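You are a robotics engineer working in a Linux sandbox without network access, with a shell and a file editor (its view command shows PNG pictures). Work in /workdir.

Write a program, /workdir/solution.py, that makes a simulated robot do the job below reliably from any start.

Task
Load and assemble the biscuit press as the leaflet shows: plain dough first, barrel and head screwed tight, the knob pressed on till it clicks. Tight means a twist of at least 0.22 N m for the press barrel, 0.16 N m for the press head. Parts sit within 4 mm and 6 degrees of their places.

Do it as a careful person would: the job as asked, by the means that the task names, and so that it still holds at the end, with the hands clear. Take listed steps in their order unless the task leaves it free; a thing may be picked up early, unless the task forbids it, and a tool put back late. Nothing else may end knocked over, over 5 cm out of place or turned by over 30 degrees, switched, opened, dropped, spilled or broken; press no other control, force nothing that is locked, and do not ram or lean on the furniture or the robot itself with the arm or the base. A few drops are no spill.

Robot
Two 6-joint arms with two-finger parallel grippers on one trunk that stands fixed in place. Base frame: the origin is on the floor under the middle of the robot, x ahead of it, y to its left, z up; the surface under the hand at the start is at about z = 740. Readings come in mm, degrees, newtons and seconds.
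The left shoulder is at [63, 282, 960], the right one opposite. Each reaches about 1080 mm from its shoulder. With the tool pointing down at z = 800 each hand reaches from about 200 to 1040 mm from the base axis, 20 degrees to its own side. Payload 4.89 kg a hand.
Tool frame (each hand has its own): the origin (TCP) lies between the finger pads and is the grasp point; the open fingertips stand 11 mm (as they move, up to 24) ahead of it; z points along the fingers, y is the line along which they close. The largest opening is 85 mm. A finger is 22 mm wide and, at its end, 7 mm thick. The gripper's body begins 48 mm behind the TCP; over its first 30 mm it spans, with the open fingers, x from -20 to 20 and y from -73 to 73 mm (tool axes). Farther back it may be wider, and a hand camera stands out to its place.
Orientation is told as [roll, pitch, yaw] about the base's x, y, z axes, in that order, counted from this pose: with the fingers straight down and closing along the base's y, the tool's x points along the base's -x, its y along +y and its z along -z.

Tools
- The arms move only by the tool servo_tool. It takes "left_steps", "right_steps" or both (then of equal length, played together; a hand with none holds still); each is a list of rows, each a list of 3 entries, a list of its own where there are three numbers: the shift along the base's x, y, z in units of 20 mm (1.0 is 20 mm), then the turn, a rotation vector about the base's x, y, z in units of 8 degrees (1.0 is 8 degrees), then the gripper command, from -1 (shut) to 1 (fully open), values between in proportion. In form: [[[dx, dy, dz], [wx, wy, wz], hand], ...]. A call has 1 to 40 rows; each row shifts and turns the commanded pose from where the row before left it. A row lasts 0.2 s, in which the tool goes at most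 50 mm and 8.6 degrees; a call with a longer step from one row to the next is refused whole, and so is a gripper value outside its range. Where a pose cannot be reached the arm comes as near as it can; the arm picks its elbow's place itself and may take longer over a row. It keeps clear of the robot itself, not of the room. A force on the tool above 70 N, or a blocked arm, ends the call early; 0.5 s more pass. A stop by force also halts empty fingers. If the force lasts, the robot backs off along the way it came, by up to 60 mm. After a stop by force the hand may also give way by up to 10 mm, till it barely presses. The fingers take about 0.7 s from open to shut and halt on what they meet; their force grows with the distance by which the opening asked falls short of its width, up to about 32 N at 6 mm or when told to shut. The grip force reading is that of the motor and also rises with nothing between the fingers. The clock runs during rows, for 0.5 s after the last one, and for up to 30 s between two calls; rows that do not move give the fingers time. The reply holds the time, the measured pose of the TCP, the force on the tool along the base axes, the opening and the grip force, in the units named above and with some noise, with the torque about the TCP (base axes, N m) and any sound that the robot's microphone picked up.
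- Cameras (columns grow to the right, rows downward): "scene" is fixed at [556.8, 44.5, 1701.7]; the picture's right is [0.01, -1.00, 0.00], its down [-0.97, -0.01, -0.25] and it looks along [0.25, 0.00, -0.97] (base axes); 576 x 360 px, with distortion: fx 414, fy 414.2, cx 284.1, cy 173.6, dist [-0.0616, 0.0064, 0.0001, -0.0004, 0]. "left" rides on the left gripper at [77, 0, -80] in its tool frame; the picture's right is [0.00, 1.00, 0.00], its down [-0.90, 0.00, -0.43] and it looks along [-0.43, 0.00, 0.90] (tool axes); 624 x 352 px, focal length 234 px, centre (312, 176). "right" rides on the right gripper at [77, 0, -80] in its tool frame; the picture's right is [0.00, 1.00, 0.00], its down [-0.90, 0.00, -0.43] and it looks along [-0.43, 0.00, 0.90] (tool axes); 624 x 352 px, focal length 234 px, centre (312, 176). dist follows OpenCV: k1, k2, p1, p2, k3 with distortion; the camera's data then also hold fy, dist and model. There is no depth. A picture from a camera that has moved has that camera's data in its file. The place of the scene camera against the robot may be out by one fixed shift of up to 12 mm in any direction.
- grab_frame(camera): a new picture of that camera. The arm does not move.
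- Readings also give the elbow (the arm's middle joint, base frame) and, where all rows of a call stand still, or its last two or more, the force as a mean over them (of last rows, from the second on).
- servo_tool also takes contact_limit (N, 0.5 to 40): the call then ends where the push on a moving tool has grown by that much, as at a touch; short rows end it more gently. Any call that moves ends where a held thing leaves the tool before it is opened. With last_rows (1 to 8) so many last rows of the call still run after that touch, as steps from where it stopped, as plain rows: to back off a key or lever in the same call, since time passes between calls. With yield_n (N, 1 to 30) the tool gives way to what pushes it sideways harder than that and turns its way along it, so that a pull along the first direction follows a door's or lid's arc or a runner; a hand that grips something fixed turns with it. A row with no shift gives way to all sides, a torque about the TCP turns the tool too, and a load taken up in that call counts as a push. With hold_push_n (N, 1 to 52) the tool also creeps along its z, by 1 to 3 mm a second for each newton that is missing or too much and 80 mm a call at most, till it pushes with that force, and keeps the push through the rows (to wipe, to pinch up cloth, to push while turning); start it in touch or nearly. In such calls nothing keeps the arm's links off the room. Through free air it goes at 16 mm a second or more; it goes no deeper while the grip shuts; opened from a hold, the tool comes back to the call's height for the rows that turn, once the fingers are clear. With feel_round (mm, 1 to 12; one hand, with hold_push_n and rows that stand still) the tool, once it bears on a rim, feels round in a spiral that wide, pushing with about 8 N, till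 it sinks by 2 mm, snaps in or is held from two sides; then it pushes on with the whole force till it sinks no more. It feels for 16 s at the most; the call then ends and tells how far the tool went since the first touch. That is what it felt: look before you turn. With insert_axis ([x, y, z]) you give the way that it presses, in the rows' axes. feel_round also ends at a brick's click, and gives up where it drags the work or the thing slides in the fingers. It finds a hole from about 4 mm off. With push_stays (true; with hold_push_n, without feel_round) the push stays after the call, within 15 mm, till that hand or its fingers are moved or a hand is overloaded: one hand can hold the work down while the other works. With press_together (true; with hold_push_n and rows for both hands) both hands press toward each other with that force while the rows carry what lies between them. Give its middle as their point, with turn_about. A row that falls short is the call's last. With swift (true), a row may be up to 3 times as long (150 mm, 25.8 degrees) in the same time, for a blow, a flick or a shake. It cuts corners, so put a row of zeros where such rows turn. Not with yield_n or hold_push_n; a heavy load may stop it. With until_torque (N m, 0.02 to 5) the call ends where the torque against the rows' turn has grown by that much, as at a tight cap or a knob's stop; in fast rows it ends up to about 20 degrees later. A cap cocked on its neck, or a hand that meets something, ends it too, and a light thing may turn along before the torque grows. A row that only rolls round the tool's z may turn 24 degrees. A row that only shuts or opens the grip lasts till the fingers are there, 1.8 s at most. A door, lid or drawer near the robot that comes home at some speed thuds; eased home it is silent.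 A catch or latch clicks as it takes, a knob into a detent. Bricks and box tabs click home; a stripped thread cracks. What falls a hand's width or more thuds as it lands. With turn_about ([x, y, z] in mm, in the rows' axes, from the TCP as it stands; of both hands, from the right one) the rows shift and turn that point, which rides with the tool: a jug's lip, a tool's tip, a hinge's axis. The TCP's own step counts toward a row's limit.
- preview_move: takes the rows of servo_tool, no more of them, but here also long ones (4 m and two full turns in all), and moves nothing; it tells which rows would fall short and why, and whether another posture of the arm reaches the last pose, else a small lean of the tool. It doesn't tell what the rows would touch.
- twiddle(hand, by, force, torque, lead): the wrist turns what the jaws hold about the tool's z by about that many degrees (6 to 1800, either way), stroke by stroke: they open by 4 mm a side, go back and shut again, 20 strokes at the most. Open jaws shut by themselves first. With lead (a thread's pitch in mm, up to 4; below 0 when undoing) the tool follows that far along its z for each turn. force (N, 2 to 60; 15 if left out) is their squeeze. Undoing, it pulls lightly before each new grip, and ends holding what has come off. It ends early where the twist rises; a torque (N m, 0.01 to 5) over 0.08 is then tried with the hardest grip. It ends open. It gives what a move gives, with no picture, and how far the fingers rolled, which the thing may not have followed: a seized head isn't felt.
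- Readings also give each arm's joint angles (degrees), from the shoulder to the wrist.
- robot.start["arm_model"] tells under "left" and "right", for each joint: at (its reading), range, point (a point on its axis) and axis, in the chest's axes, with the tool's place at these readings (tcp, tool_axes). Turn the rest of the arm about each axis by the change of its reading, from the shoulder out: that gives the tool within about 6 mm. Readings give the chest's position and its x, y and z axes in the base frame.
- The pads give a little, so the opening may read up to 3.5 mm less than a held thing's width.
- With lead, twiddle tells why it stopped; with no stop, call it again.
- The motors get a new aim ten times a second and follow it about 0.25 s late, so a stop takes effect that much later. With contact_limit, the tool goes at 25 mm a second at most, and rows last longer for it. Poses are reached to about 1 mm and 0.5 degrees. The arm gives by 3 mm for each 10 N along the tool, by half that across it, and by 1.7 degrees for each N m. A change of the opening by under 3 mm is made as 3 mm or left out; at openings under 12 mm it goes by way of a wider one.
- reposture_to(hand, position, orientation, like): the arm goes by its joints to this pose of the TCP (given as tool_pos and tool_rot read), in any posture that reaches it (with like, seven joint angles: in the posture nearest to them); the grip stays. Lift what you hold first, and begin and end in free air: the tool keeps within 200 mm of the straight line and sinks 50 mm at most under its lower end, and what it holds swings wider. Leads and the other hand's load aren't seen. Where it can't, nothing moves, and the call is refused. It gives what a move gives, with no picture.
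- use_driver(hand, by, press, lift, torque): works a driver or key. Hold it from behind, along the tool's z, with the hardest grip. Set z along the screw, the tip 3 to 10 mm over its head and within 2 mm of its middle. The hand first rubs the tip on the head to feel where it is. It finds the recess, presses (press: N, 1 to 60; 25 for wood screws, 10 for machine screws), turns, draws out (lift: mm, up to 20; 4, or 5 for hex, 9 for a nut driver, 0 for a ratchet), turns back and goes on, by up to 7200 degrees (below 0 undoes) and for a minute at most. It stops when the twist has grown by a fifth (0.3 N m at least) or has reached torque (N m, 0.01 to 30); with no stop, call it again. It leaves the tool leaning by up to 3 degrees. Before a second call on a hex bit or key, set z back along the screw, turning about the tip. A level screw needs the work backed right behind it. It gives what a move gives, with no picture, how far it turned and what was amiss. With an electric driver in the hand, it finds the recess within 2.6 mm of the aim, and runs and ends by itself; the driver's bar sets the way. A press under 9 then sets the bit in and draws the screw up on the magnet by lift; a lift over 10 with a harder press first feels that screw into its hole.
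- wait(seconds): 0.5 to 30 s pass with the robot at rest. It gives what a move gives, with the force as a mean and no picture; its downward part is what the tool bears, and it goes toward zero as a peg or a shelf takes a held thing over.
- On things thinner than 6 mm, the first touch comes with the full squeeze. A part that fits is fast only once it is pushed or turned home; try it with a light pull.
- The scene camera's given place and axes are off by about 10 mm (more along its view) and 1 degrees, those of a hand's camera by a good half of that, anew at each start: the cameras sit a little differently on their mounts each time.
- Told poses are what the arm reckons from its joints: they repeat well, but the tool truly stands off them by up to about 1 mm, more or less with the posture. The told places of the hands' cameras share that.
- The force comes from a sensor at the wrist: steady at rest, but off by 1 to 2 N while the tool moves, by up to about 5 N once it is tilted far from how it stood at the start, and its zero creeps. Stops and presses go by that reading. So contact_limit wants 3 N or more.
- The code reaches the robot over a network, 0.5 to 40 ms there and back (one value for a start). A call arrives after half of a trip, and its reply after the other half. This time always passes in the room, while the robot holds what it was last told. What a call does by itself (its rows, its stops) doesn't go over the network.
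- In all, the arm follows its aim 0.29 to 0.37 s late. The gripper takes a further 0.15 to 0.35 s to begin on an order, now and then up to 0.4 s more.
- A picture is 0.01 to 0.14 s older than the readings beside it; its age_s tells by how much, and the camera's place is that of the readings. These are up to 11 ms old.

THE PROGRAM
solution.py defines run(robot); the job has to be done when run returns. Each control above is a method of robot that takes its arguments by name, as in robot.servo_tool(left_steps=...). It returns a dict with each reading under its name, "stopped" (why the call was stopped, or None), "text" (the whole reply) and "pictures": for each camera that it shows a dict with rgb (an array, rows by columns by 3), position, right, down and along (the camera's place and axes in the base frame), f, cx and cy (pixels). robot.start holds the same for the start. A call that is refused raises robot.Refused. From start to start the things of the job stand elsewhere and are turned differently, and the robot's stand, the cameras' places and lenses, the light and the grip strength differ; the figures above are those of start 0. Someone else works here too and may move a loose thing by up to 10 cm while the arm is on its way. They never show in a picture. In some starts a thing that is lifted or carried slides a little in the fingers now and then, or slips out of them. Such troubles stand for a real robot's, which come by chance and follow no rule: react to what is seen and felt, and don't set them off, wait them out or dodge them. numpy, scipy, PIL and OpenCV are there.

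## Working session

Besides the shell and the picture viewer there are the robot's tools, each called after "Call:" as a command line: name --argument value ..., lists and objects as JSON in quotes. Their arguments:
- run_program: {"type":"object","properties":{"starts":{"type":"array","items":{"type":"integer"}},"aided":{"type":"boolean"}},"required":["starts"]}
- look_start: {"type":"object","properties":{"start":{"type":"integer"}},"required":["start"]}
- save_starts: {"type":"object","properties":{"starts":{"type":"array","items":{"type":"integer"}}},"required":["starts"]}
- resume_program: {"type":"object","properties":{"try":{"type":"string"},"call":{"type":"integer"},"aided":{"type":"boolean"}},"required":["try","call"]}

Start 0 reads:
time_s: 0.0
left_tool_pos: [681.1, 297.1, 995.9]
left_tool_rot: [0.0, -0.1, -0.1]
left_contact_force: [0.0, 0.0, 0.0]
left_torque: [0.0, 0.0, 0.0]
left_gripper_width: 85.1
left_grasp_force: 0.0
left_joint angles: [-1.1, 20.0, 0.0, 88.0, 108.1, 90.0, -1.1]
left_elbow: [206.0, 416.1, 1358.9]
right_tool_pos: [669.1, -223.9, 1013.9]
right_tool_rot: [0.0, -0.1, 0.0]
right_contact_force: [0.0, 0.0, 0.0]
right_torque: [0.0, 0.0, 0.0]
right_gripper_width: 85.1
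right_grasp_force: 0.1
right_joint angles: [5.8, 20.3, 0.0, 85.0, 105.4, 90.0, 5.7]
right_elbow: [205.8, -398.0, 1358.9]
chest position: [0.0, -0.0, 959.9]
chest axes: [[1.0, -0.0004, 0.0], [0.0004, 1.0, 0.0], [0.0, 0.0, 1.0]]
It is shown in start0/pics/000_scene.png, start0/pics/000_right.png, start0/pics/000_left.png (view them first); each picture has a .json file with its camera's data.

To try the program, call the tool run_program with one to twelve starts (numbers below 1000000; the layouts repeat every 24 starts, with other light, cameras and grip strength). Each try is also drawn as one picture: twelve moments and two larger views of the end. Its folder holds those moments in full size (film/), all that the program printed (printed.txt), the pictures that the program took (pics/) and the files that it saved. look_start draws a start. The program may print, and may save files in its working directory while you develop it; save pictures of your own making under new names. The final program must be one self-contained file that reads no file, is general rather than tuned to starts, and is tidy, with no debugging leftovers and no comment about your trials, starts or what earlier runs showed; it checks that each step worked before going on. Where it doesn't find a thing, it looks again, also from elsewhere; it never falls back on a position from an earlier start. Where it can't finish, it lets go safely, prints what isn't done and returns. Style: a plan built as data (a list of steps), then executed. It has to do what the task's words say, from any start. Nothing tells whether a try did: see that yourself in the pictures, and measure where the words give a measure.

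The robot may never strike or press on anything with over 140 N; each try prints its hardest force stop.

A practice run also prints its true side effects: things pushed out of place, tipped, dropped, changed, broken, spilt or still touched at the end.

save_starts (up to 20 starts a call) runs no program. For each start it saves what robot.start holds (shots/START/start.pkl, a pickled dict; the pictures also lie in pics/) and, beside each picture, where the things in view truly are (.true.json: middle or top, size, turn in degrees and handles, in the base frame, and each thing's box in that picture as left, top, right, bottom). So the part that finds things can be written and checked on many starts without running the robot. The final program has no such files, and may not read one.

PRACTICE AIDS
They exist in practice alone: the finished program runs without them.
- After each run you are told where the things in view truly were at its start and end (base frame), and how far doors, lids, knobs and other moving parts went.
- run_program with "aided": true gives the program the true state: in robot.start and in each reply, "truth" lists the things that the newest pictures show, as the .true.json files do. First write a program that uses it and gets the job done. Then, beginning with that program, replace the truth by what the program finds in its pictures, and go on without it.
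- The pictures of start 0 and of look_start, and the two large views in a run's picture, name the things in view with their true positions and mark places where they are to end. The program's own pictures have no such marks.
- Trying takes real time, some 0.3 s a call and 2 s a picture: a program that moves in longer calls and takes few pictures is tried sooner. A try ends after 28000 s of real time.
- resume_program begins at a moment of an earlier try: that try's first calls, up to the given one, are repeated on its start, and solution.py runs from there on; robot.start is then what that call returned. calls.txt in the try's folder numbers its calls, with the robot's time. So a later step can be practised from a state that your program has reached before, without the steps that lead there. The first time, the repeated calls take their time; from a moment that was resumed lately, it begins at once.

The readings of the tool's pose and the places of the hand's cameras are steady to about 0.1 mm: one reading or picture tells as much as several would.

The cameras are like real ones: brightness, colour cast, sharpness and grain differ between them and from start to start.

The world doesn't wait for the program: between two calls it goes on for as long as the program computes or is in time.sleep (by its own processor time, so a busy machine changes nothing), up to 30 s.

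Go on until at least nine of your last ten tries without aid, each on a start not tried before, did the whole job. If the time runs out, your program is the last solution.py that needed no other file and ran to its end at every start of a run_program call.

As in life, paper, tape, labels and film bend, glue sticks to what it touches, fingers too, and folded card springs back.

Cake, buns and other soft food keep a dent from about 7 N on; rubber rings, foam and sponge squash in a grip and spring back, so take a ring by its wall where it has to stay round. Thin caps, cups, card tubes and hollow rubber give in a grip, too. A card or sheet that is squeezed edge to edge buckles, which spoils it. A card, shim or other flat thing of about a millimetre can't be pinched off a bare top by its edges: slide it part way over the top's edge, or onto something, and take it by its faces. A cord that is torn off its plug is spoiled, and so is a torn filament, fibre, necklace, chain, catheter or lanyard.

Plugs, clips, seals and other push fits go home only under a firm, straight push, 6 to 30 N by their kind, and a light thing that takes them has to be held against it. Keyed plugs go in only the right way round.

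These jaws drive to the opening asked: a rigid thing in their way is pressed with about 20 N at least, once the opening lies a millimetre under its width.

```bash
cd /workdir; ls -laR . | head -50; for f in start0/pics/*.json; do echo $f; cat $f; echo; done; nproc; python3 -V
```

```text
.:
total 16
drwxr-xr-x  4 agent agent 4096 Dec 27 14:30 .
drwxr-xr-x 22 root  root  4096 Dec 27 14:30 ..
drwxr-xr-x  2 agent agent 4096 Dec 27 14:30 pics
drwxr-xr-x  3 agent agent 4096 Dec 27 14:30 start0

./pics:
total 8
drwxr-xr-x 2 agent agent 4096 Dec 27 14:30 .
drwxr-xr-x 4 agent agent 4096 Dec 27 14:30 ..

./start0:
total 12
drwxr-xr-x 3 agent agent 4096 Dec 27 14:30 .
drwxr-xr-x 4 agent agent 4096 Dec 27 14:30 ..
drwxr-xr-x 2 agent agent 4096 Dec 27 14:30 pics

./start0/pics:
total 988
drwxr-xr-x 2 agent agent   4096 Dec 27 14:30 .
drwxr-xr-x 3 agent agent   4096 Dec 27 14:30 ..
-rw-r--r-- 1 agent agent    194 Jan  1  1970 000_left.json
-rw-r--r-- 1 agent agent 336288 Jan  1  1970 000_left.png
-rw-r--r-- 1 agent agent    193 Jan  1  1970 000_right.json
-rw-r--r-- 1 agent agent 317313 Jan  1  1970 000_right.png
-rw-r--r-- 1 agent agent    272 Jan  1  1970 000_scene.json
-rw-r--r-- 1 agent agent 329704 Jan  1  1970 000_scene.png
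start0/pics/000_left.json
{"position": [603.5, 298.4, 1074.7], "right": [0.0015, 1.0, 0.0002], "down": [0.9021, -0.0014, 0.4315], "along": [0.4315, -0.0004, -0.9021], "f": 234.5, "cx": 312.0, "cy": 176.0, "age_s": 0.052}
start0/pics/000_right.json
{"position": [592.4, -224.5, 1093.4], "right": [-0.0003, 1.0, 0.0003], "down": [0.9019, 0.0001, 0.4319], "along": [0.4319, 0.0005, -0.9019], "f": 234.5, "cx": 312.0, "cy": 176.0, "age_s": 0.03}
start0/pics/000_scene.json
{"position": [556.8, 44.5, 1701.7], "right": [0.0117, -0.9999, 0.0], "down": [-0.967, -0.0113, -0.2544], "along": [0.2543, 0.003, -0.9671], "f": 414.0, "cx": 284.1, "cy": 173.6, "fy": 414.2, "dist": [-0.0616, 0.0064, 0.0001, -0.0004, 0], "model": "radial", "age_s": 0.063}
2
Python 3.13.15
```

View /workdir/start0/pics/000_scene.png

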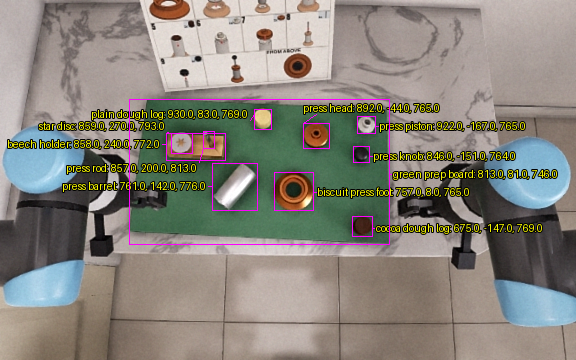

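View /workdir/start0/pics/000_right.png

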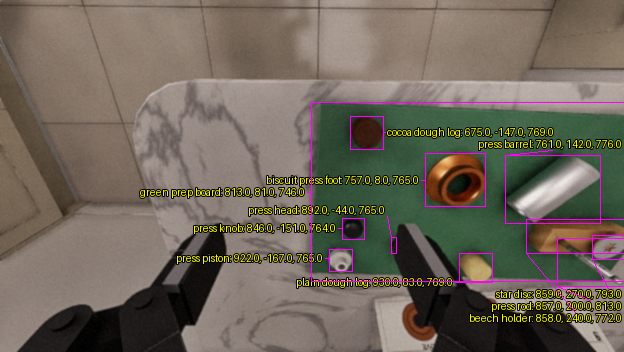

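View /workdir/start0/pics/000_left.png

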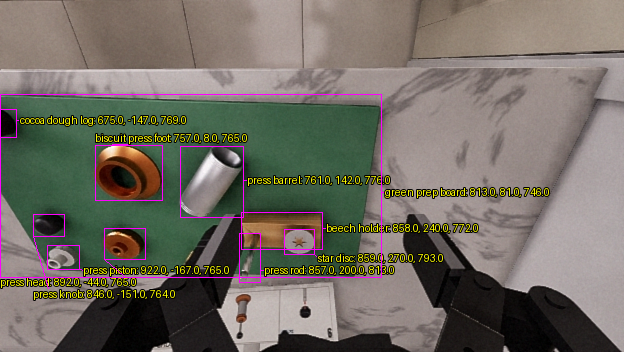

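Call:
save_starts --starts '[0,1,2,3,4,5,6,7,8,9,10,11]'

```text
shots/0: start.pkl, pics/000_scene.true.json, pics/000_right.true.json, pics/000_left.true.json
shots/1: start.pkl, pics/000_scene.true.json, pics/000_right.true.json, pics/000_left.true.json
shots/2: start.pkl, pics/000_scene.true.json, pics/000_right.true.json, pics/000_left.true.json
shots/3: start.pkl, pics/000_scene.true.json, pics/000_right.true.json, pics/000_left.true.json
shots/4: start.pkl, pics/000_scene.true.json, pics/000_right.true.json, pics/000_left.true.json
shots/5: start.pkl, pics/000_scene.true.json, pics/000_right.true.json, pics/000_left.true.json
shots/6: start.pkl, pics/000_scene.true.json, pics/000_right.true.json, pics/000_left.true.json
shots/7: start.pkl, pics/000_scene.true.json, pics/000_right.true.json, pics/000_left.true.json
shots/8: start.pkl, pics/000_scene.true.json, pics/000_right.true.json, pics/000_left.true.json
shots/9: start.pkl, pics/000_scene.true.json, pics/000_right.true.json, pics/000_left.true.json
shots/10: start.pkl, pics/000_scene.true.json, pics/000_right.true.json, pics/000_left.true.json
shots/11: start.pkl, pics/000_scene.true.json, pics/000_right.true.json, pics/000_left.true.json
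```

Call:
save_starts --starts '[12,13,14,15,16,17,18,19,20,21,22,23]'

```text
shots/12: start.pkl, pics/000_scene.true.json, pics/000_right.true.json, pics/000_left.true.json
shots/13: start.pkl, pics/000_scene.true.json, pics/000_right.true.json, pics/000_left.true.json
shots/14: start.pkl, pics/000_scene.true.json, pics/000_right.true.json, pics/000_left.true.json
shots/15: start.pkl, pics/000_scene.true.json, pics/000_right.true.json, pics/000_left.true.json
shots/16: start.pkl, pics/000_scene.true.json, pics/000_right.true.json, pics/000_left.true.json
shots/17: start.pkl, pics/000_scene.true.json, pics/000_right.true.json, pics/000_left.true.json
shots/18: start.pkl, pics/000_scene.true.json, pics/000_right.true.json, pics/000_left.true.json
shots/19: start.pkl, pics/000_scene.true.json, pics/000_right.true.json, pics/000_left.true.json
shots/20: start.pkl, pics/000_scene.true.json, pics/000_right.true.json, pics/000_left.true.json
shots/21: start.pkl, pics/000_scene.true.json, pics/000_right.true.json, pics/000_left.true.json
shots/22: start.pkl, pics/000_scene.true.json, pics/000_right.true.json, pics/000_left.true.json
shots/23: start.pkl, pics/000_scene.true.json, pics/000_right.true.json, pics/000_left.true.json
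```

```bash
cd /workdir; ls -R shots/0; cat shots/0/pics/000_scene.true.json; python3 -c "
import pickle
s=pickle.load(open('shots/0/start.pkl','rb'))
for k,v in s.items():
    if k=='pictures':
        for c,p in v.items(): print(c,{a:(b if a!='rgb' else b.shape) for a,b in p.items()})
    else: print(k,v)
"
```

```text
shots/0:
pics
start.pkl

shots/0/pics:
000_left.json
000_left.png
000_left.true.json
000_right.json
000_right.png
000_right.true.json
000_scene.json
000_scene.png
000_scene.true.json
{"time_s": 0.0, "things": [{"name": "biscuit press foot", "centre": [757.0, 8.0, 765.0], "size": [92.0, 92.0, 27.0], "yaw": 174.0, "tilt": 0, "foot_top_z": [752.0, 779.0], "box": [274, 172, 313, 210]}, {"name": "star disc", "centre": [859.0, 270.0, 793.0], "size": [49.0, 49.0, 2.0], "yaw": -92.0, "tilt": 0, "foot_top_z": [792.0, 794.0], "box": [171, 133, 192, 153]}, {"name": "plain dough log", "centre": [930.0, 83.0, 769.0], "size": [41.0, 41.0, 35.0], "yaw": -39.0, "tilt": 0, "foot_top_z": [752.0, 787.0], "box": [254, 109, 271, 129]}, {"name": "cocoa dough log", "centre": [675.0, -147.0, 769.0], "size": [41.0, 41.0, 35.0], "yaw": -2.0, "tilt": 0, "foot_top_z": [752.0, 787.0], "box": [352, 216, 372, 236]}, {"name": "press piston", "centre": [922.0, -167.0, 765.0], "size": [42.0, 42.0, 26.0], "yaw": -106.0, "tilt": 0, "foot_top_z": [752.0, 778.0], "box": [357, 116, 375, 133]}, {"name": "press rod", "centre": [857.0, 200.0, 813.0], "size": [10.0, 10.0, 110.0], "yaw": -92.0, "tilt": 0, "foot_top_z": [758.0, 868.0], "box": [203, 131, 214, 148]}, {"name": "press barrel", "centre": [761.0, 142.0, 776.0], "size": [49.0, 49.0, 100.0], "yaw": 52.0, "tilt": 90, "foot_top_z": [752.0, 801.0], "box": [212, 163, 257, 210]}, {"name": "press head", "centre": [892.0, -44.0, 765.0], "size":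 [60.0, 60.0, 26.0], "yaw": -43.0, "tilt": 0, "foot_top_z": [752.0, 778.0], "box": [303, 123, 329, 148]}, {"name": "press knob", "centre": [846.0, -151.0, 764.0], "size": [36.0, 36.0, 25.0], "yaw": -56.0, "tilt": 0, "foot_top_z": [752.0, 777.0], "box": [353, 146, 369, 162]}, {"name": "beech holder", "centre": [858.0, 240.0, 772.0], "size": [130.0, 50.0, 40.0], "yaw": -92.0, "tilt": 0, "foot_top_z": [752.0, 792.0], "box": [166, 133, 225, 160]}, {"name": "green prep board", "centre": [813.0, 81.0, 746.0], "size": [600.0, 330.0, 12.0], "yaw": -92.0, "tilt": 0, "foot_top_z": [740.0, 752.0], "box": [129, 99, 389, 244]}]}stopped None
text time_s: 0.0
left_tool_pos: [681.1, 297.1, 995.9]
left_tool_rot: [0.0, -0.1, -0.1]
left_contact_force: [0.0, 0.0, 0.0]
left_torque: [0.0, 0.0, 0.0]
left_gripper_width: 85.1
left_grasp_force: 0.0
left_joint angles: [-1.1, 20.0, 0.0, 88.0, 108.1, 90.0, -1.1]
left_elbow: [206.0, 416.1, 1358.9]
right_tool_pos: [669.1, -223.9, 1013.9]
right_tool_rot: [0.0, -0.1, 0.0]
right_contact_force: [0.0, 0.0, 0.0]
right_torque: [0.0, 0.0, 0.0]
right_gripper_width: 85.1
right_grasp_force: 0.1
right_joint angles: [5.8, 20.3, 0.0, 85.0, 105.4, 90.0, 5.7]
right_elbow: [205.8, -398.0, 1358.9]
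chest position: [0.0, -0.0, 959.9]
chest axes: [[1.0, -0.0004, 0.0], [0.0004, 1.0, 0.0], [0.0, 0.0, 1.0]]
time_s 0.0
left_tool_pos [681.1, 297.1, 995.9]
left_tool_rot [0.0, -0.1, -0.1]
left_contact_force [0.0, 0.0, 0.0]
left_torque [0.0, 0.0, 0.0]
left_gripper_width 85.1
left_grasp_force 0.0
left_joint angles [-1.1, 20.0, 0.0, 88.0, 108.1, 90.0, -1.1]
left_elbow [206.0, 416.1, 1358.9]
right_tool_pos [669.1, -223.9, 1013.9]
right_tool_rot [0.0, -0.1, 0.0]
right_contact_force [0.0, 0.0, 0.0]
right_torque [0.0, 0.0, 0.0]
right_gripper_width 85.1
right_grasp_force 0.1
right_joint angles [5.8, 20.3, 0.0, 85.0, 105.4, 90.0, 5.7]
right_elbow [205.8, -398.0, 1358.9]
chest position [0.0, -0.0, 959.9]
chest axes [[1.0, -0.0004, 0.0], [0.0004, 1.0, 0.0], [0.0, 0.0, 1.0]]
scene {'position': array([ 556.8,   44.5, 1701.7]), 'right': array([ 0.0117, -0.9999,  0.    ]), 'down': array([-0.967 , -0.0113, -0.2544]), 'along': array([ 0.2543,  0.003 , -0.9671]), 'f': 414.0, 'cx': 284.1, 'cy': 173.6, 'fy': 414.2, 'dist': array([-0.0616,  0.0064,  0.0001, -0.0004,  0.    ]), 'model': 'radial', 'age_s': 0.063, 'rgb': (360, 576, 3)}
right {'position': array([ 592.4, -224.5, 1093.4]), 'right': array([-3.e-04,  1.e+00,  3.e-04]), 'down': array([9.019e-01, 1.000e-04, 4.319e-01]), 'along': array([ 4.319e-01,  5.000e-04, -9.019e-01]), 'f': 234.5, 'cx': 312.0, 'cy': 176.0, 'age_s': 0.03, 'rgb': (352, 624, 3)}
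left {'position': array([ 603.5,  298.4, 1074.7]), 'right': array([1.5e-03, 1.0e+00, 2.0e-04]), 'down': array([ 0.9021, -0.0014,  0.4315]), 'along': array([ 4.315e-01, -4.000e-04, -9.021e-01]), 'f': 234.5, 'cx': 312.0, 'cy': 176.0, 'age_s': 0.052, 'rgb': (352, 624, 3)}
arm_model {'left': {'at': [-1.06, 20.04, 0.0, 88.0, 108.11, 89.99, -1.11], 'range': [[-170.0, 170.0], [-95.0, 112.0], [0.0, 0.0], [2.0, 164.0], [-66.0, 273.0], [-170.0, 170.0], [-175.0, 175.0]], 'point': [[60.0, 420.0, 0.0], [62.5, 282.0, 0.0], [62.5, 282.0, 0.0], [205.7, 415.7, 399.3], [578.4, 422.6, 277.9], [580.7, 295.6, 277.9], [680.9, 297.4, 178.0]], 'axis': [[0.0, 0.0, -1.0], [-0.0184, 0.9998, 0.0], [0.0, 0.0, 0.0], [-0.0184, 0.9998, 0.0], [0.0184, -0.9998, 0.0], [0.9998, 0.0184, 0.0013], [-0.0013, 0.0001, 1.0]], 'slides': [False, False, False, False, False, False, False], 'tcp': [681.0, 297.4, 36.0], 'tool_axes': [[-1.0, 0.0009, -0.0013], [0.0009, 1.0, -0.0001], [0.0013, -0.0001, -1.0]]}, 'right': {'at': [5.78, 20.26, 0.0, 85.0, 105.39, 90.0, 5.74], 'range': [[-170.0, 170.0], [-95.0, 112.0], [0.0, 0.0], [2.0, 164.0], [-66.0, 273.0], [-170.0, 170.0], [-175.0, 175.0]], 'point': [[60.0, -420.0, 0.0], [46.1, -282.7, 0.0], [46.1, -282.7, 0.0], [205.7, -398.2, 398.7], [582.0, -360.1, 295.5], [569.2, -233.8, 295.5], [668.9, -223.7, 195.7]], 'axis': [[0.0, 0.0, 1.0], [-0.1007, 0.9949, 0.0], [0.0, 0.0, 0.0], [-0.1007, 0.9949, 0.0], [0.1007, -0.9949, 0.0], [-0.9949, -0.1007, -0.0022], [0.0022, 0.0003, -1.0]], 'slides': [False, False, False, False, False, False, False], 'tcp': [669.2, -223.6, 53.7], 'tool_axes': [[-1.0, -0.0007, -0.0022], [-0.0007, 1.0, 0.0003], [0.0022, 0.0003, -1.0]]}}
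```

```bash
cd /workdir; python3 -c "
import json,pickle,numpy as np,cv2
for i in range(24):
    t=json.load(open(f'shots/{i}/pics/000_scene.true.json'))
    s=pickle.load(open(f'shots/{i}/start.pkl','rb'))
    print(i, s['left_tool_pos'],s['right_tool_pos'],s['chest position'],s['pictures']['scene']['position'],s['pictures']['scene']['rgb'].shape,s['pictures']['left']['rgb'].shape,s['pictures']['left']['f'])
    for o in t['things']: print('    ',o['name'],o['centre'],o['size'],o['yaw'],o['tilt'])
ims=[cv2.resize(pickle.load(open(f'shots/{i}/start.pkl','rb'))['pictures']['scene']['rgb'][:,:,::-1],(576,360)) for i in range(24)]
for k in range(2):
    cv2.imwrite(f'm{k}.png',np.vstack([np.hstack(ims[k*12+r*3:k*12+r*3+3]) for r in range(4)]))
" | head -150
```

```text
0 [681.1, 297.1, 995.9] [669.1, -223.9, 1013.9] [0.0, -0.0, 959.9] [ 556.8   44.5 1701.7] (360, 576, 3) (352, 624, 3) 234.5
     biscuit press foot [757.0, 8.0, 765.0] [92.0, 92.0, 27.0] 174.0 0
     star disc [859.0, 270.0, 793.0] [49.0, 49.0, 2.0] -92.0 0
     plain dough log [930.0, 83.0, 769.0] [41.0, 41.0, 35.0] -39.0 0
     cocoa dough log [675.0, -147.0, 769.0] [41.0, 41.0, 35.0] -2.0 0
     press piston [922.0, -167.0, 765.0] [42.0, 42.0, 26.0] -106.0 0
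     press rod [857.0, 200.0, 813.0] [10.0, 10.0, 110.0] -92.0 0
     press barrel [761.0, 142.0, 776.0] [49.0, 49.0, 100.0] 52.0 90
     press head [892.0, -44.0, 765.0] [60.0, 60.0, 26.0] -43.0 0
     press knob [846.0, -151.0, 764.0] [36.0, 36.0, 25.0] -56.0 0
     beech holder [858.0, 240.0, 772.0] [130.0, 50.0, 40.0] -92.0 0
     green prep board [813.0, 81.0, 746.0] [600.0, 330.0, 12.0] -92.0 0
1 [542.0, 141.5, 1037.4] [571.9, -355.1, 1002.2] [0.1, 0.0, 959.9] [ 477.2 -647.6 1457.2] (360, 576, 3) (352, 624, 3) 234.5
     biscuit press foot [890.0, -54.0, 765.0] [92.0, 92.0, 27.0] 135.0 0
     star disc [898.0, 172.0, 793.0] [49.0, 49.0, 2.0] -91.0 0
     plain dough log [963.0, 157.0, 769.0] [41.0, 41.0, 35.0] 99.0 0
     cocoa dough log [764.0, -30.0, 769.0] [41.0, 41.0, 35.0] -63.0 0
     press piston [781.0, -251.0, 765.0] [42.0, 42.0, 26.0] -105.0 0
     press rod [897.0, 102.0, 813.0] [10.0, 10.0, 110.0] -91.0 0
     press barrel [816.0, 53.0, 802.0] [49.0, 49.0, 100.0] -91.0 0
     press head [930.0, -313.0, 765.0] [60.0, 60.0, 26.0] -80.0 0
     press knob [844.0, -277.0, 764.0] [36.0, 36.0, 25.0] -75.0 0
     beech holder [898.0, 142.0, 772.0] [130.0, 50.0, 40.0] -91.0 0
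2 [534.8, 168.4, 1029.2] [495.4, -261.9, 1073.9] [0.2, 0.1, 960.0] [ 507.7 -703.7 1391.3] (360, 576, 3) (352, 624, 3) 234.5
     biscuit press foot [779.0, -33.0, 765.0] [92.0, 92.0, 27.0] -21.0 0
     star disc [854.0, 237.0, 793.0] [49.0, 49.0, 2.0] -93.0 0
     plain dough log [669.0, -38.0, 769.0] [41.0, 41.0, 35.0] 25.0 0
     cocoa dough log [673.0, -204.0, 769.0] [41.0, 41.0, 35.0] -22.0 0
     press piston [772.0, -137.0, 765.0] [42.0, 42.0, 26.0] -19.0 0
     press rod [851.0, 167.0, 813.0] [10.0, 10.0, 110.0] -93.0 0
     press barrel [768.0, 121.0, 802.0] [49.0, 49.0, 100.0] -93.0 0
     press head [907.0, 3.0, 765.0] [60.0, 60.0, 26.0] -141.0 0
     press knob [811.0, -246.0, 764.0] [36.0, 36.0, 25.0] 17.0 0
     green prep board [805.0, 49.0, 746.0] [600.0, 330.0, 12.0] -93.0 0
     beech holder [853.0, 207.0, 772.0] [130.0, 50.0, 40.0] -93.0 0
3 [520.2, 209.2, 999.7] [557.3, -277.2, 1013.1] [-0.1, 0.1, 959.9] [ 582.7 -603.6 1484.9] (360, 576, 3) (352, 624, 3) 234.5
     biscuit press foot [844.0, -47.0, 765.0] [92.0, 92.0, 27.0] -91.0 0
     star disc [887.0, 182.0, 793.0] [49.0, 49.0, 2.0] -91.0 0
     plain dough log [965.0, -69.0, 769.0] [41.0, 41.0, 35.0] -92.0 0
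     cocoa dough log [726.0, 6.0, 769.0] [41.0, 41.0, 35.0] -122.0 0
     press piston [753.0, -92.0, 765.0] [42.0, 42.0, 26.0] 93.0 0
     press rod [886.0, 112.0, 813.0] [10.0, 10.0, 110.0] -91.0 0
     press barrel [805.0, 63.0, 802.0] [49.0, 49.0, 100.0] -91.0 0
     press head [974.0, 7.0, 765.0] [60.0, 60.0, 26.0] -55.0 0
     press knob [910.0, -285.0, 764.0] [36.0, 36.0, 25.0] -25.0 0Traceback (most recent call last):
  File "<string>", line 7, in <module>
    for o in t['things']: print('    ',o['name'],o['centre'],o['size'],o['yaw'],o['tilt'])
                                                             ~^^^^^^^^
KeyError: 'size'
```

```bash
cd /workdir; python3 -c "
import json,pickle,numpy as np,cv2
for i in range(24):
    t=json.load(open(f'shots/{i}/pics/000_scene.true.json'))
    s=pickle.load(open(f'shots/{i}/start.pkl','rb'))
    print(i, s['left_tool_pos'],s['right_tool_pos'],s['pictures']['scene']['position'])
    print('   ','; '.join(o['name'].replace('press ','')[:9]+' '+str([int(x) for x in o.get('centre',[])])+ (' y%d t%d'%(o.get('yaw'),o.get('tilt')) if 'barrel' in o['name'] or 'holder' in o['name'] or 'board' in o['name'] else ('' if o.get('tilt')==0 else str(o))) for o in t['things']))
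ims=[cv2.resize(pickle.load(open(f'shots/{i}/start.pkl','rb'))['pictures']['scene']['rgb'][:,:,::-1],(576,360)) for i in range(24)]
for k in range(2):
    cv2.imwrite(f'm{k}.png',np.vstack([np.hstack(ims[k*12+r*3:k*12+r*3+3]) for r in range(4)]))
" | head -150
```

```text
0 [681.1, 297.1, 995.9] [669.1, -223.9, 1013.9] [ 556.8   44.5 1701.7]
    biscuit f [757, 8, 765]; star disc [859, 270, 793]; plain dou [930, 83, 769]; cocoa dou [675, -147, 769]; piston [922, -167, 765]; rod [857, 200, 813]; barrel [761, 142, 776] y52 t90; head [892, -44, 765]; knob [846, -151, 764]; beech hol [858, 240, 772] y-92 t0; green pre [813, 81, 746] y-92 t0
1 [542.0, 141.5, 1037.4] [571.9, -355.1, 1002.2] [ 477.2 -647.6 1457.2]
    biscuit f [890, -54, 765]; star disc [898, 172, 793]; plain dou [963, 157, 769]; cocoa dou [764, -30, 769]; piston [781, -251, 765]; rod [897, 102, 813]; barrel [816, 53, 802] y-91 t0; head [930, -313, 765]; knob [844, -277, 764]; beech hol [898, 142, 772] y-91 t0
2 [534.8, 168.4, 1029.2] [495.4, -261.9, 1073.9] [ 507.7 -703.7 1391.3]
    biscuit f [779, -33, 765]; star disc [854, 237, 793]; plain dou [669, -38, 769]; cocoa dou [673, -204, 769]; piston [772, -137, 765]; rod [851, 167, 813]; barrel [768, 121, 802] y-93 t0; head [907, 3, 765]; knob [811, -246, 764]; green pre [805, 49, 746] y-93 t0; beech hol [853, 207, 772] y-93 t0
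3 [520.2, 209.2, 999.7] [557.3, -277.2, 1013.1] [ 582.7 -603.6 1484.9]
    biscuit f [844, -47, 765]; star disc [887, 182, 793]; plain dou [965, -69, 769]; cocoa dou [726, 6, 769]; piston [753, -92, 765]; rod [886, 112, 813]; barrel [805, 63, 802] y-91 t0; head [974, 7, 765]; knob [910, -285, 764]; door leve [539, 622, 1021]{'name': 'door lever', 'centre': [539.0, 622.0, 1021.0], 'handles': [[508.0, 544.0, 1022.0]], 'moves': 'turns', 'axis': [0.0, -1.0, 0.0], 'pivot': [578.0, 602.0, 1020.0], 'now': -0.0, 'shut_open': [0.0, 40.0], 'box': [-18, -13, 1, 8]}; beech hol [887, 152, 772] y-91 t0
4 [530.9, 180.1, 1031.9] [640.2, -242.0, 1056.4] [ 548.3  443.4 1596.2]
    biscuit f [858, 40, 765]; star disc [837, 240, 793]; plain dou [700, 133, 769]; cocoa dou [687, -245, 769]; piston [918, -127, 765]; rod [837, 170, 813]; barrel [751, 58, 776] y-27 t90; head [702, -74, 765]; knob [763, -269, 758]{'name': 'press knob', 'centre': [763.0, -269.0, 758.0], 'size': [36.0, 36.0, 25.0], 'yaw': 176.0, 'tilt': 90, 'foot_top_z': [736.0, 779.0], 'box': [375, 130, 390, 145]}; beech hol [837, 210, 772] y-90 t0; green pre [797, 50, 746] y-90 t0
5 [523.9, 200.6, 1101.1] [576.5, -341.3, 1085.1] [ 523.8 -735.2 1343.5]
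    biscuit f [804, -121, 765]; star disc [865, 157, 793]; plain dou [741, 183, 769]; cocoa dou [927, -281, 769]; piston [926, -175, 765]; rod [862, 87, 813]; barrel [774, 17, 776] y-2 t90; head [695, -212, 765]; knob [857, -264, 764]; door leve [489, 622, 1021]{'name': 'door lever', 'centre': [489.0, 622.0, 1021.0], 'handles': [[458.0, 544.0, 1022.0]], 'moves': 'turns', 'axis': [0.0, -1.0, 0.0], 'pivot': [528.0, 602.0, 1020.0], 'now': -0.0, 'shut_open': [0.0, 40.0], 'box': [84, 15, 135, 30]}
6 [690.7, 310.6, 1028.5] [535.7, -165.1, 1030.6] [ 521.  -502.1 1458.3]
    biscuit f [873, 53, 765]; star disc [845, 235, 793]; plain dou [849, 334, 769]; cocoa dou [686, -16, 769]; piston [722, -105, 765]; rod [845, 165, 813]; barrel [777, -5, 777] y17 t90; head [673, 152, 765]; knob [868, -241, 764]; beech hol [845, 205, 772] y-90 t0; green pre [805, 45, 746] y-90 t0; door leve [489, 672, 1021]{'name': 'door lever', 'centre': [489.0, 672.0, 1021.0], 'handles': [[458.0, 594.0, 1022.0]], 'moves': 'turns', 'axis': [0.0, -1.0, 0.0], 'pivot': [528.0, 652.0, 1020.0], 'now': -0.0, 'shut_open': [0.0, 40.0], 'box': [-20, 40, 0, 54]}
7 [647.9, 472.1, 1017.8] [597.5, -107.6, 1073.3] [ 482.3  126.9 1717.8]
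    biscuit f [868, 98, 765]; star disc [848, 348, 793]; plain dou [751, 384, 769]; cocoa dou [690, -31, 769]; piston [676, 102, 765]; rod [849, 278, 813]; barrel [770, 227, 802] y-89 t0; head [677, 191, 765]; knob [850, -87, 764]; door leve [489, 772, 1021]{'name': 'door lever', 'centre': [489.0, 772.0, 1021.0], 'handles': [[458.0, 694.0, 1022.0]], 'moves': 'turns', 'axis': [0.0, -1.0, 0.0], 'pivot': [528.0, 752.0, 1020.0], 'now': -0.0, 'shut_open': [0.0, 40.0], 'box': [-22, 197, -7, 226]}; beech hol [849, 318, 772] y-89 t0; green pre [811, 158, 746] y-89 t0
8 [633.3, 265.3, 1032.6] [548.4, -265.9, 1076.3] [ 509.1 -572.3 1432.7]
    biscuit f [857, 36, 765]; star disc [908, 264, 793]; plain dou [772, 338, 769]; cocoa dou [816, -140, 769]; piston [738, -198, 765]; rod [905, 194, 813]; barrel [820, 131, 776] y97 t90; head [763, 30, 765]; knob [913, -174, 764]; beech hol [907, 234, 772] y-93 t0; green pre [859, 76, 746] y-93 t0
9 [532.4, 175.6, 1047.7] [706.2, -387.7, 1001.3] [ 477.2  390.1 1569.9]
    biscuit f [870, -45, 765]; star disc [834, 228, 793]; plain dou [679, 136, 769]; cocoa dou [695, 41, 769]; piston [709, -95, 765]; rod [835, 158, 813]; barrel [756, 107, 802] y-89 t0; head [935, 150, 765]; knob [826, -318, 752]{'name': 'press knob', 'centre': [826.0, -318.0, 752.0], 'size': [36.0, 36.0, 25.0], 'yaw': -152.0, 'tilt': 180, 'foot_top_z': [740.0, 765.0], 'box': [356, 102, 371, 117]}; beech hol [835, 198, 772] y-89 t0; green pre [797, 38, 746] y-89 t0
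10 [595.4, 196.4, 1048.5] [569.0, -314.4, 1069.7] [ 640.   -32.9 1767.1]
    biscuit f [861, 6, 765]; star disc [846, 224, 793]; plain dou [690, -93, 769]; cocoa dou [710, 30, 769]; piston [758, -149, 765]; rod [846, 154, 813]; barrel [766, 105, 802] y-90 t0; head [936, -195, 765]; knob [864, -202, 764]; beech hol [846, 194, 772] y-90 t0; green pre [805, 34, 746] y-90 t0
11 [666.1, 369.1, 1024.5] [546.9, -122.7, 1059.5] [ 499.  -543.3 1340.5]
    biscuit f [805, 55, 765]; star disc [845, 285, 793]; plain dou [723, 278, 769]; cocoa dou [709, -67, 769]; piston [926, 9, 765]; rod [845, 215, 813]; barrel [845, 145, 776] y82 t90; head [692, 38, 765]; knob [869, -110, 764]; beech hol [845, 255, 772] y-90 t0; green pre [805, 95, 746] y-90 t0
12 [567.4, 241.8, 1071.7] [530.4, -181.3, 1097.7] [ 570.7 -598.  1453.8]
    biscuit f [853, 38, 765]; star disc [901, 267, 793]; plain dou [970, 71, 769]; cocoa dou [772, -76, 769]; piston [729, -156, 765]; rod [898, 197, 813]; barrel [817, 150, 802] y-92 t0; head [727, 61, 765]; knob [908, -244, 752]
13 [574.1, 282.9, 1019.9] [530.8, -181.2, 1102.8] [ 439.4 -502.2 1429.9]
    biscuit f [865, 72, 765]; star disc [879, 311, 793]; plain dou [701, 310, 769]; cocoa dou [768, -148, 769]; piston [705, 85, 765]; rod [878, 241, 813]; barrel [797, 193, 802] y-91 t0; head [930, -154, 765]; knob [845, -80, 764]; beech hol [879, 281, 772] y-91 t0; green pre [835, 122, 746] y-91 t0
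14 [504.4, 244.9, 1092.8] [567.3, -238.3, 1073.4] [ 565.7  554.1 1559.1]
    biscuit f [843, 39, 765]; star disc [840, 270, 793]; plain dou [686, 238, 769]; cocoa dou [670, -147, 769]; piston [896, -193, 765]; rod [841, 201, 813]; barrel [762, 149, 802] y-89 t0; head [670, 78, 765]; knob [865, -121, 764]
15 [536.3, 162.1, 1080.8] [656.3, -379.8, 1065.2] [ 527.2   60.3 1719.8]
    biscuit f [860, -77, 765]; star disc [889, 155, 793]; plain dou [811, 242, 769]; cocoa dou [941, -35, 769]; piston [770, -207, 765]; rod [892, 85, 813]; barrel [819, 16, 776] y28 t90; head [746, -110, 765]; knob [871, -269, 764]
16 [535.8, 164.7, 1088.5] [561.4, -250.3, 1080.7] [ 457.4 -658.4 1345.7]
    biscuit f [833, 12, 765]; star disc [832, 237, 793]; plain dou [681, -32, 769]; cocoa dou [885, -299, 759]{'name': 'cocoa dough log', 'centre': [885.0, -299.0, 759.0], 'size': [41.0, 41.0, 35.0], 'yaw': -160.0, 'tilt': 93, 'foot_top_z': [735.0, 783.0], 'box': [421, 285, 454, 318]}; piston [757, -266, 760]{'name': 'press piston', 'centre': [757.0, -266.0, 760.0], 'size': [42.0, 42.0, 26.0], 'yaw': -120.0, 'tilt': 27, 'foot_top_z': [736.0, 784.0], 'box': [343, 297, 371, 325]}; rod [832, 167, 813]; barrel [752, 117, 802] y-90 t0; head [915, 110, 765]; knob [858, -199, 764]; beech hol [832, 207, 772] y-90 t0; green pre [791, 47, 746] y-90 t0
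17 [611.9, 310.4, 1091.0] [566.4, -229.1, 1065.0] [ 353.7 -904.2 1528. ]
    biscuit f [871, -3, 765]; star disc [868, 176, 793]; plain dou [868, 267, 769]; cocoa dou [741, -276, 769]; piston [765, -97, 765]; rod [863, 106, 813]; barrel [770, 16, 776] y84 t90; head [887, -202, 765]; knob [856, -279, 764]; beech hol [866, 146, 772] y-94 t0
18 [567.1, 268.9, 1003.7] [657.7, -268.4, 1027.8] [ 599.2  591.4 1522. ]
    biscuit f [867, 66, 765]; star disc [867, 275, 793]; plain dou [689, 199, 769]; cocoa dou [683, 54, 769]; piston [895, -154, 765]; rod [863, 205, 813]; barrel [781, 159, 802] y-93 t0; head [726, -37, 765]; knob [835, -174, 764]; beech hol [865, 245, 772] y-93 t0; green pre [818, 88, 746] y-93 t0
19 [545.2, 131.8, 1035.1] [631.1, -408.2, 1070.8] [  522.9 -1110.7  1553.7]
    biscuit f [904, -91, 765]; star disc [895, 185, 793]; plain dou [782, 191, 769]; cocoa dou [968, 75, 769]; piston [751, -317, 760]{'name': 'press piston', 'centre': [751.0, -317.0, 760.0], 'size': [42.0, 42.0, 26.0], 'yaw': -109.0, 'tilt': 27, 'foot_top_z': [737.0, 784.0], 'box': [285, 252, 302, 271]}; rod [895, 115, 813]; barrel [815, 65, 802] y-90 t0; head [722, -90, 765]; knob [918, -232, 764]; beech hol [895, 155, 772] y-90 t0; green pre [855, -5, 746] y-90 t0
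20 [639.6, 270.1, 1047.9] [678.2, -296.4, 1051.6] [ 698.9 -651.1 1403. ]
    biscuit f [817, -41, 765]; star disc [887, 207, 793]; plain dou [810, 251, 769]; cocoa dou [737, -300, 764]{'name': 'cocoa dough log', 'centre': [737.0, -300.0, 764.0], 'size': [41.0, 41.0, 35.0], 'yaw': -55.0, 'tilt': 27, 'foot_top_z': [736.0, 792.0], 'box': [237, 293, 259, 316]}; piston [977, -111, 765]; rod [888, 137, 813]; barrel [851, 67, 776] y78 t90; head [729, 69, 765]; knob [862, -311, 758]{'name': 'press knob', 'centre': [862.0, -311.0, 758.0], 'size': [36.0, 36.0, 25.0], 'yaw': -5.0, 'tilt': 90, 'foot_top_z': [736.0, 779.0], 'box': [302, 285, 320, 302]}; beech hol [888, 177, 772] y-89 t0; green pre [850, 17, 746] y-89 t0
21 [593.2, 182.2, 1103.8] [561.5, -306.2, 1104.2] [ 453.1  -64.6 1689.5]
    biscuit f [878, -30, 765]; star disc [846, 186, 793]; plain dou [758, 264, 769]; cocoa dou [683, 23, 769]; piston [799, -198, 765]; rod [847, 116, 813]; barrel [778, -55, 777] y-4 t90; head [928, -212, 765]; knob [851, -298, 764]; beech hol [846, 156, 772] y-90 t0
22 [627.7, 372.2, 1104.3] [545.7, -128.2, 1045.5] [ 184.5 -962.6 1909. ]
    biscuit f [814, 87, 765]; star disc [855, 317, 793]; plain dou [957, 292, 769]; cocoa dou [940, 110, 769]; piston [736, -67, 765]; rod [855, 247, 813]; barrel [775, 197, 802] y-90 t0; head [693, 16, 765]; knob [823, -192, 752]; beech hol [855, 287, 772] y-90 t0; door leve [489, 772, 1021]{'name': 'door lever', 'centre': [489.0, 772.0, 1021.0], 'handles': [[458.0, 694.0, 1022.0]], 'moves': 'turns', 'axis': [0.0, -1.0, 0.0], 'pivot': [528.0, 752.0, 1020.0], 'now': -0.0, 'shut_open': [0.0, 40.0], 'box': [119, 70, 150, 89]}
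23 [574.1, 339.7, 1024.2] [579.9, -215.9, 1009.8] [ 518.9  586.1 1533.7]
    biscuit f [806, 62, 765]; star disc [853, 329, 793]; plain dou [726, 274, 769]; cocoa dou [684, 167, 769]; piston [688, -48, 765]; rod [855, 259, 813]; barrel [844, 184, 776] y92 t90; head [947, -117, 765]; knob [815, -79, 764]; beech hol [854, 299, 772] y-88 t0; green pre [819, 138, 746] y-88 t0
```

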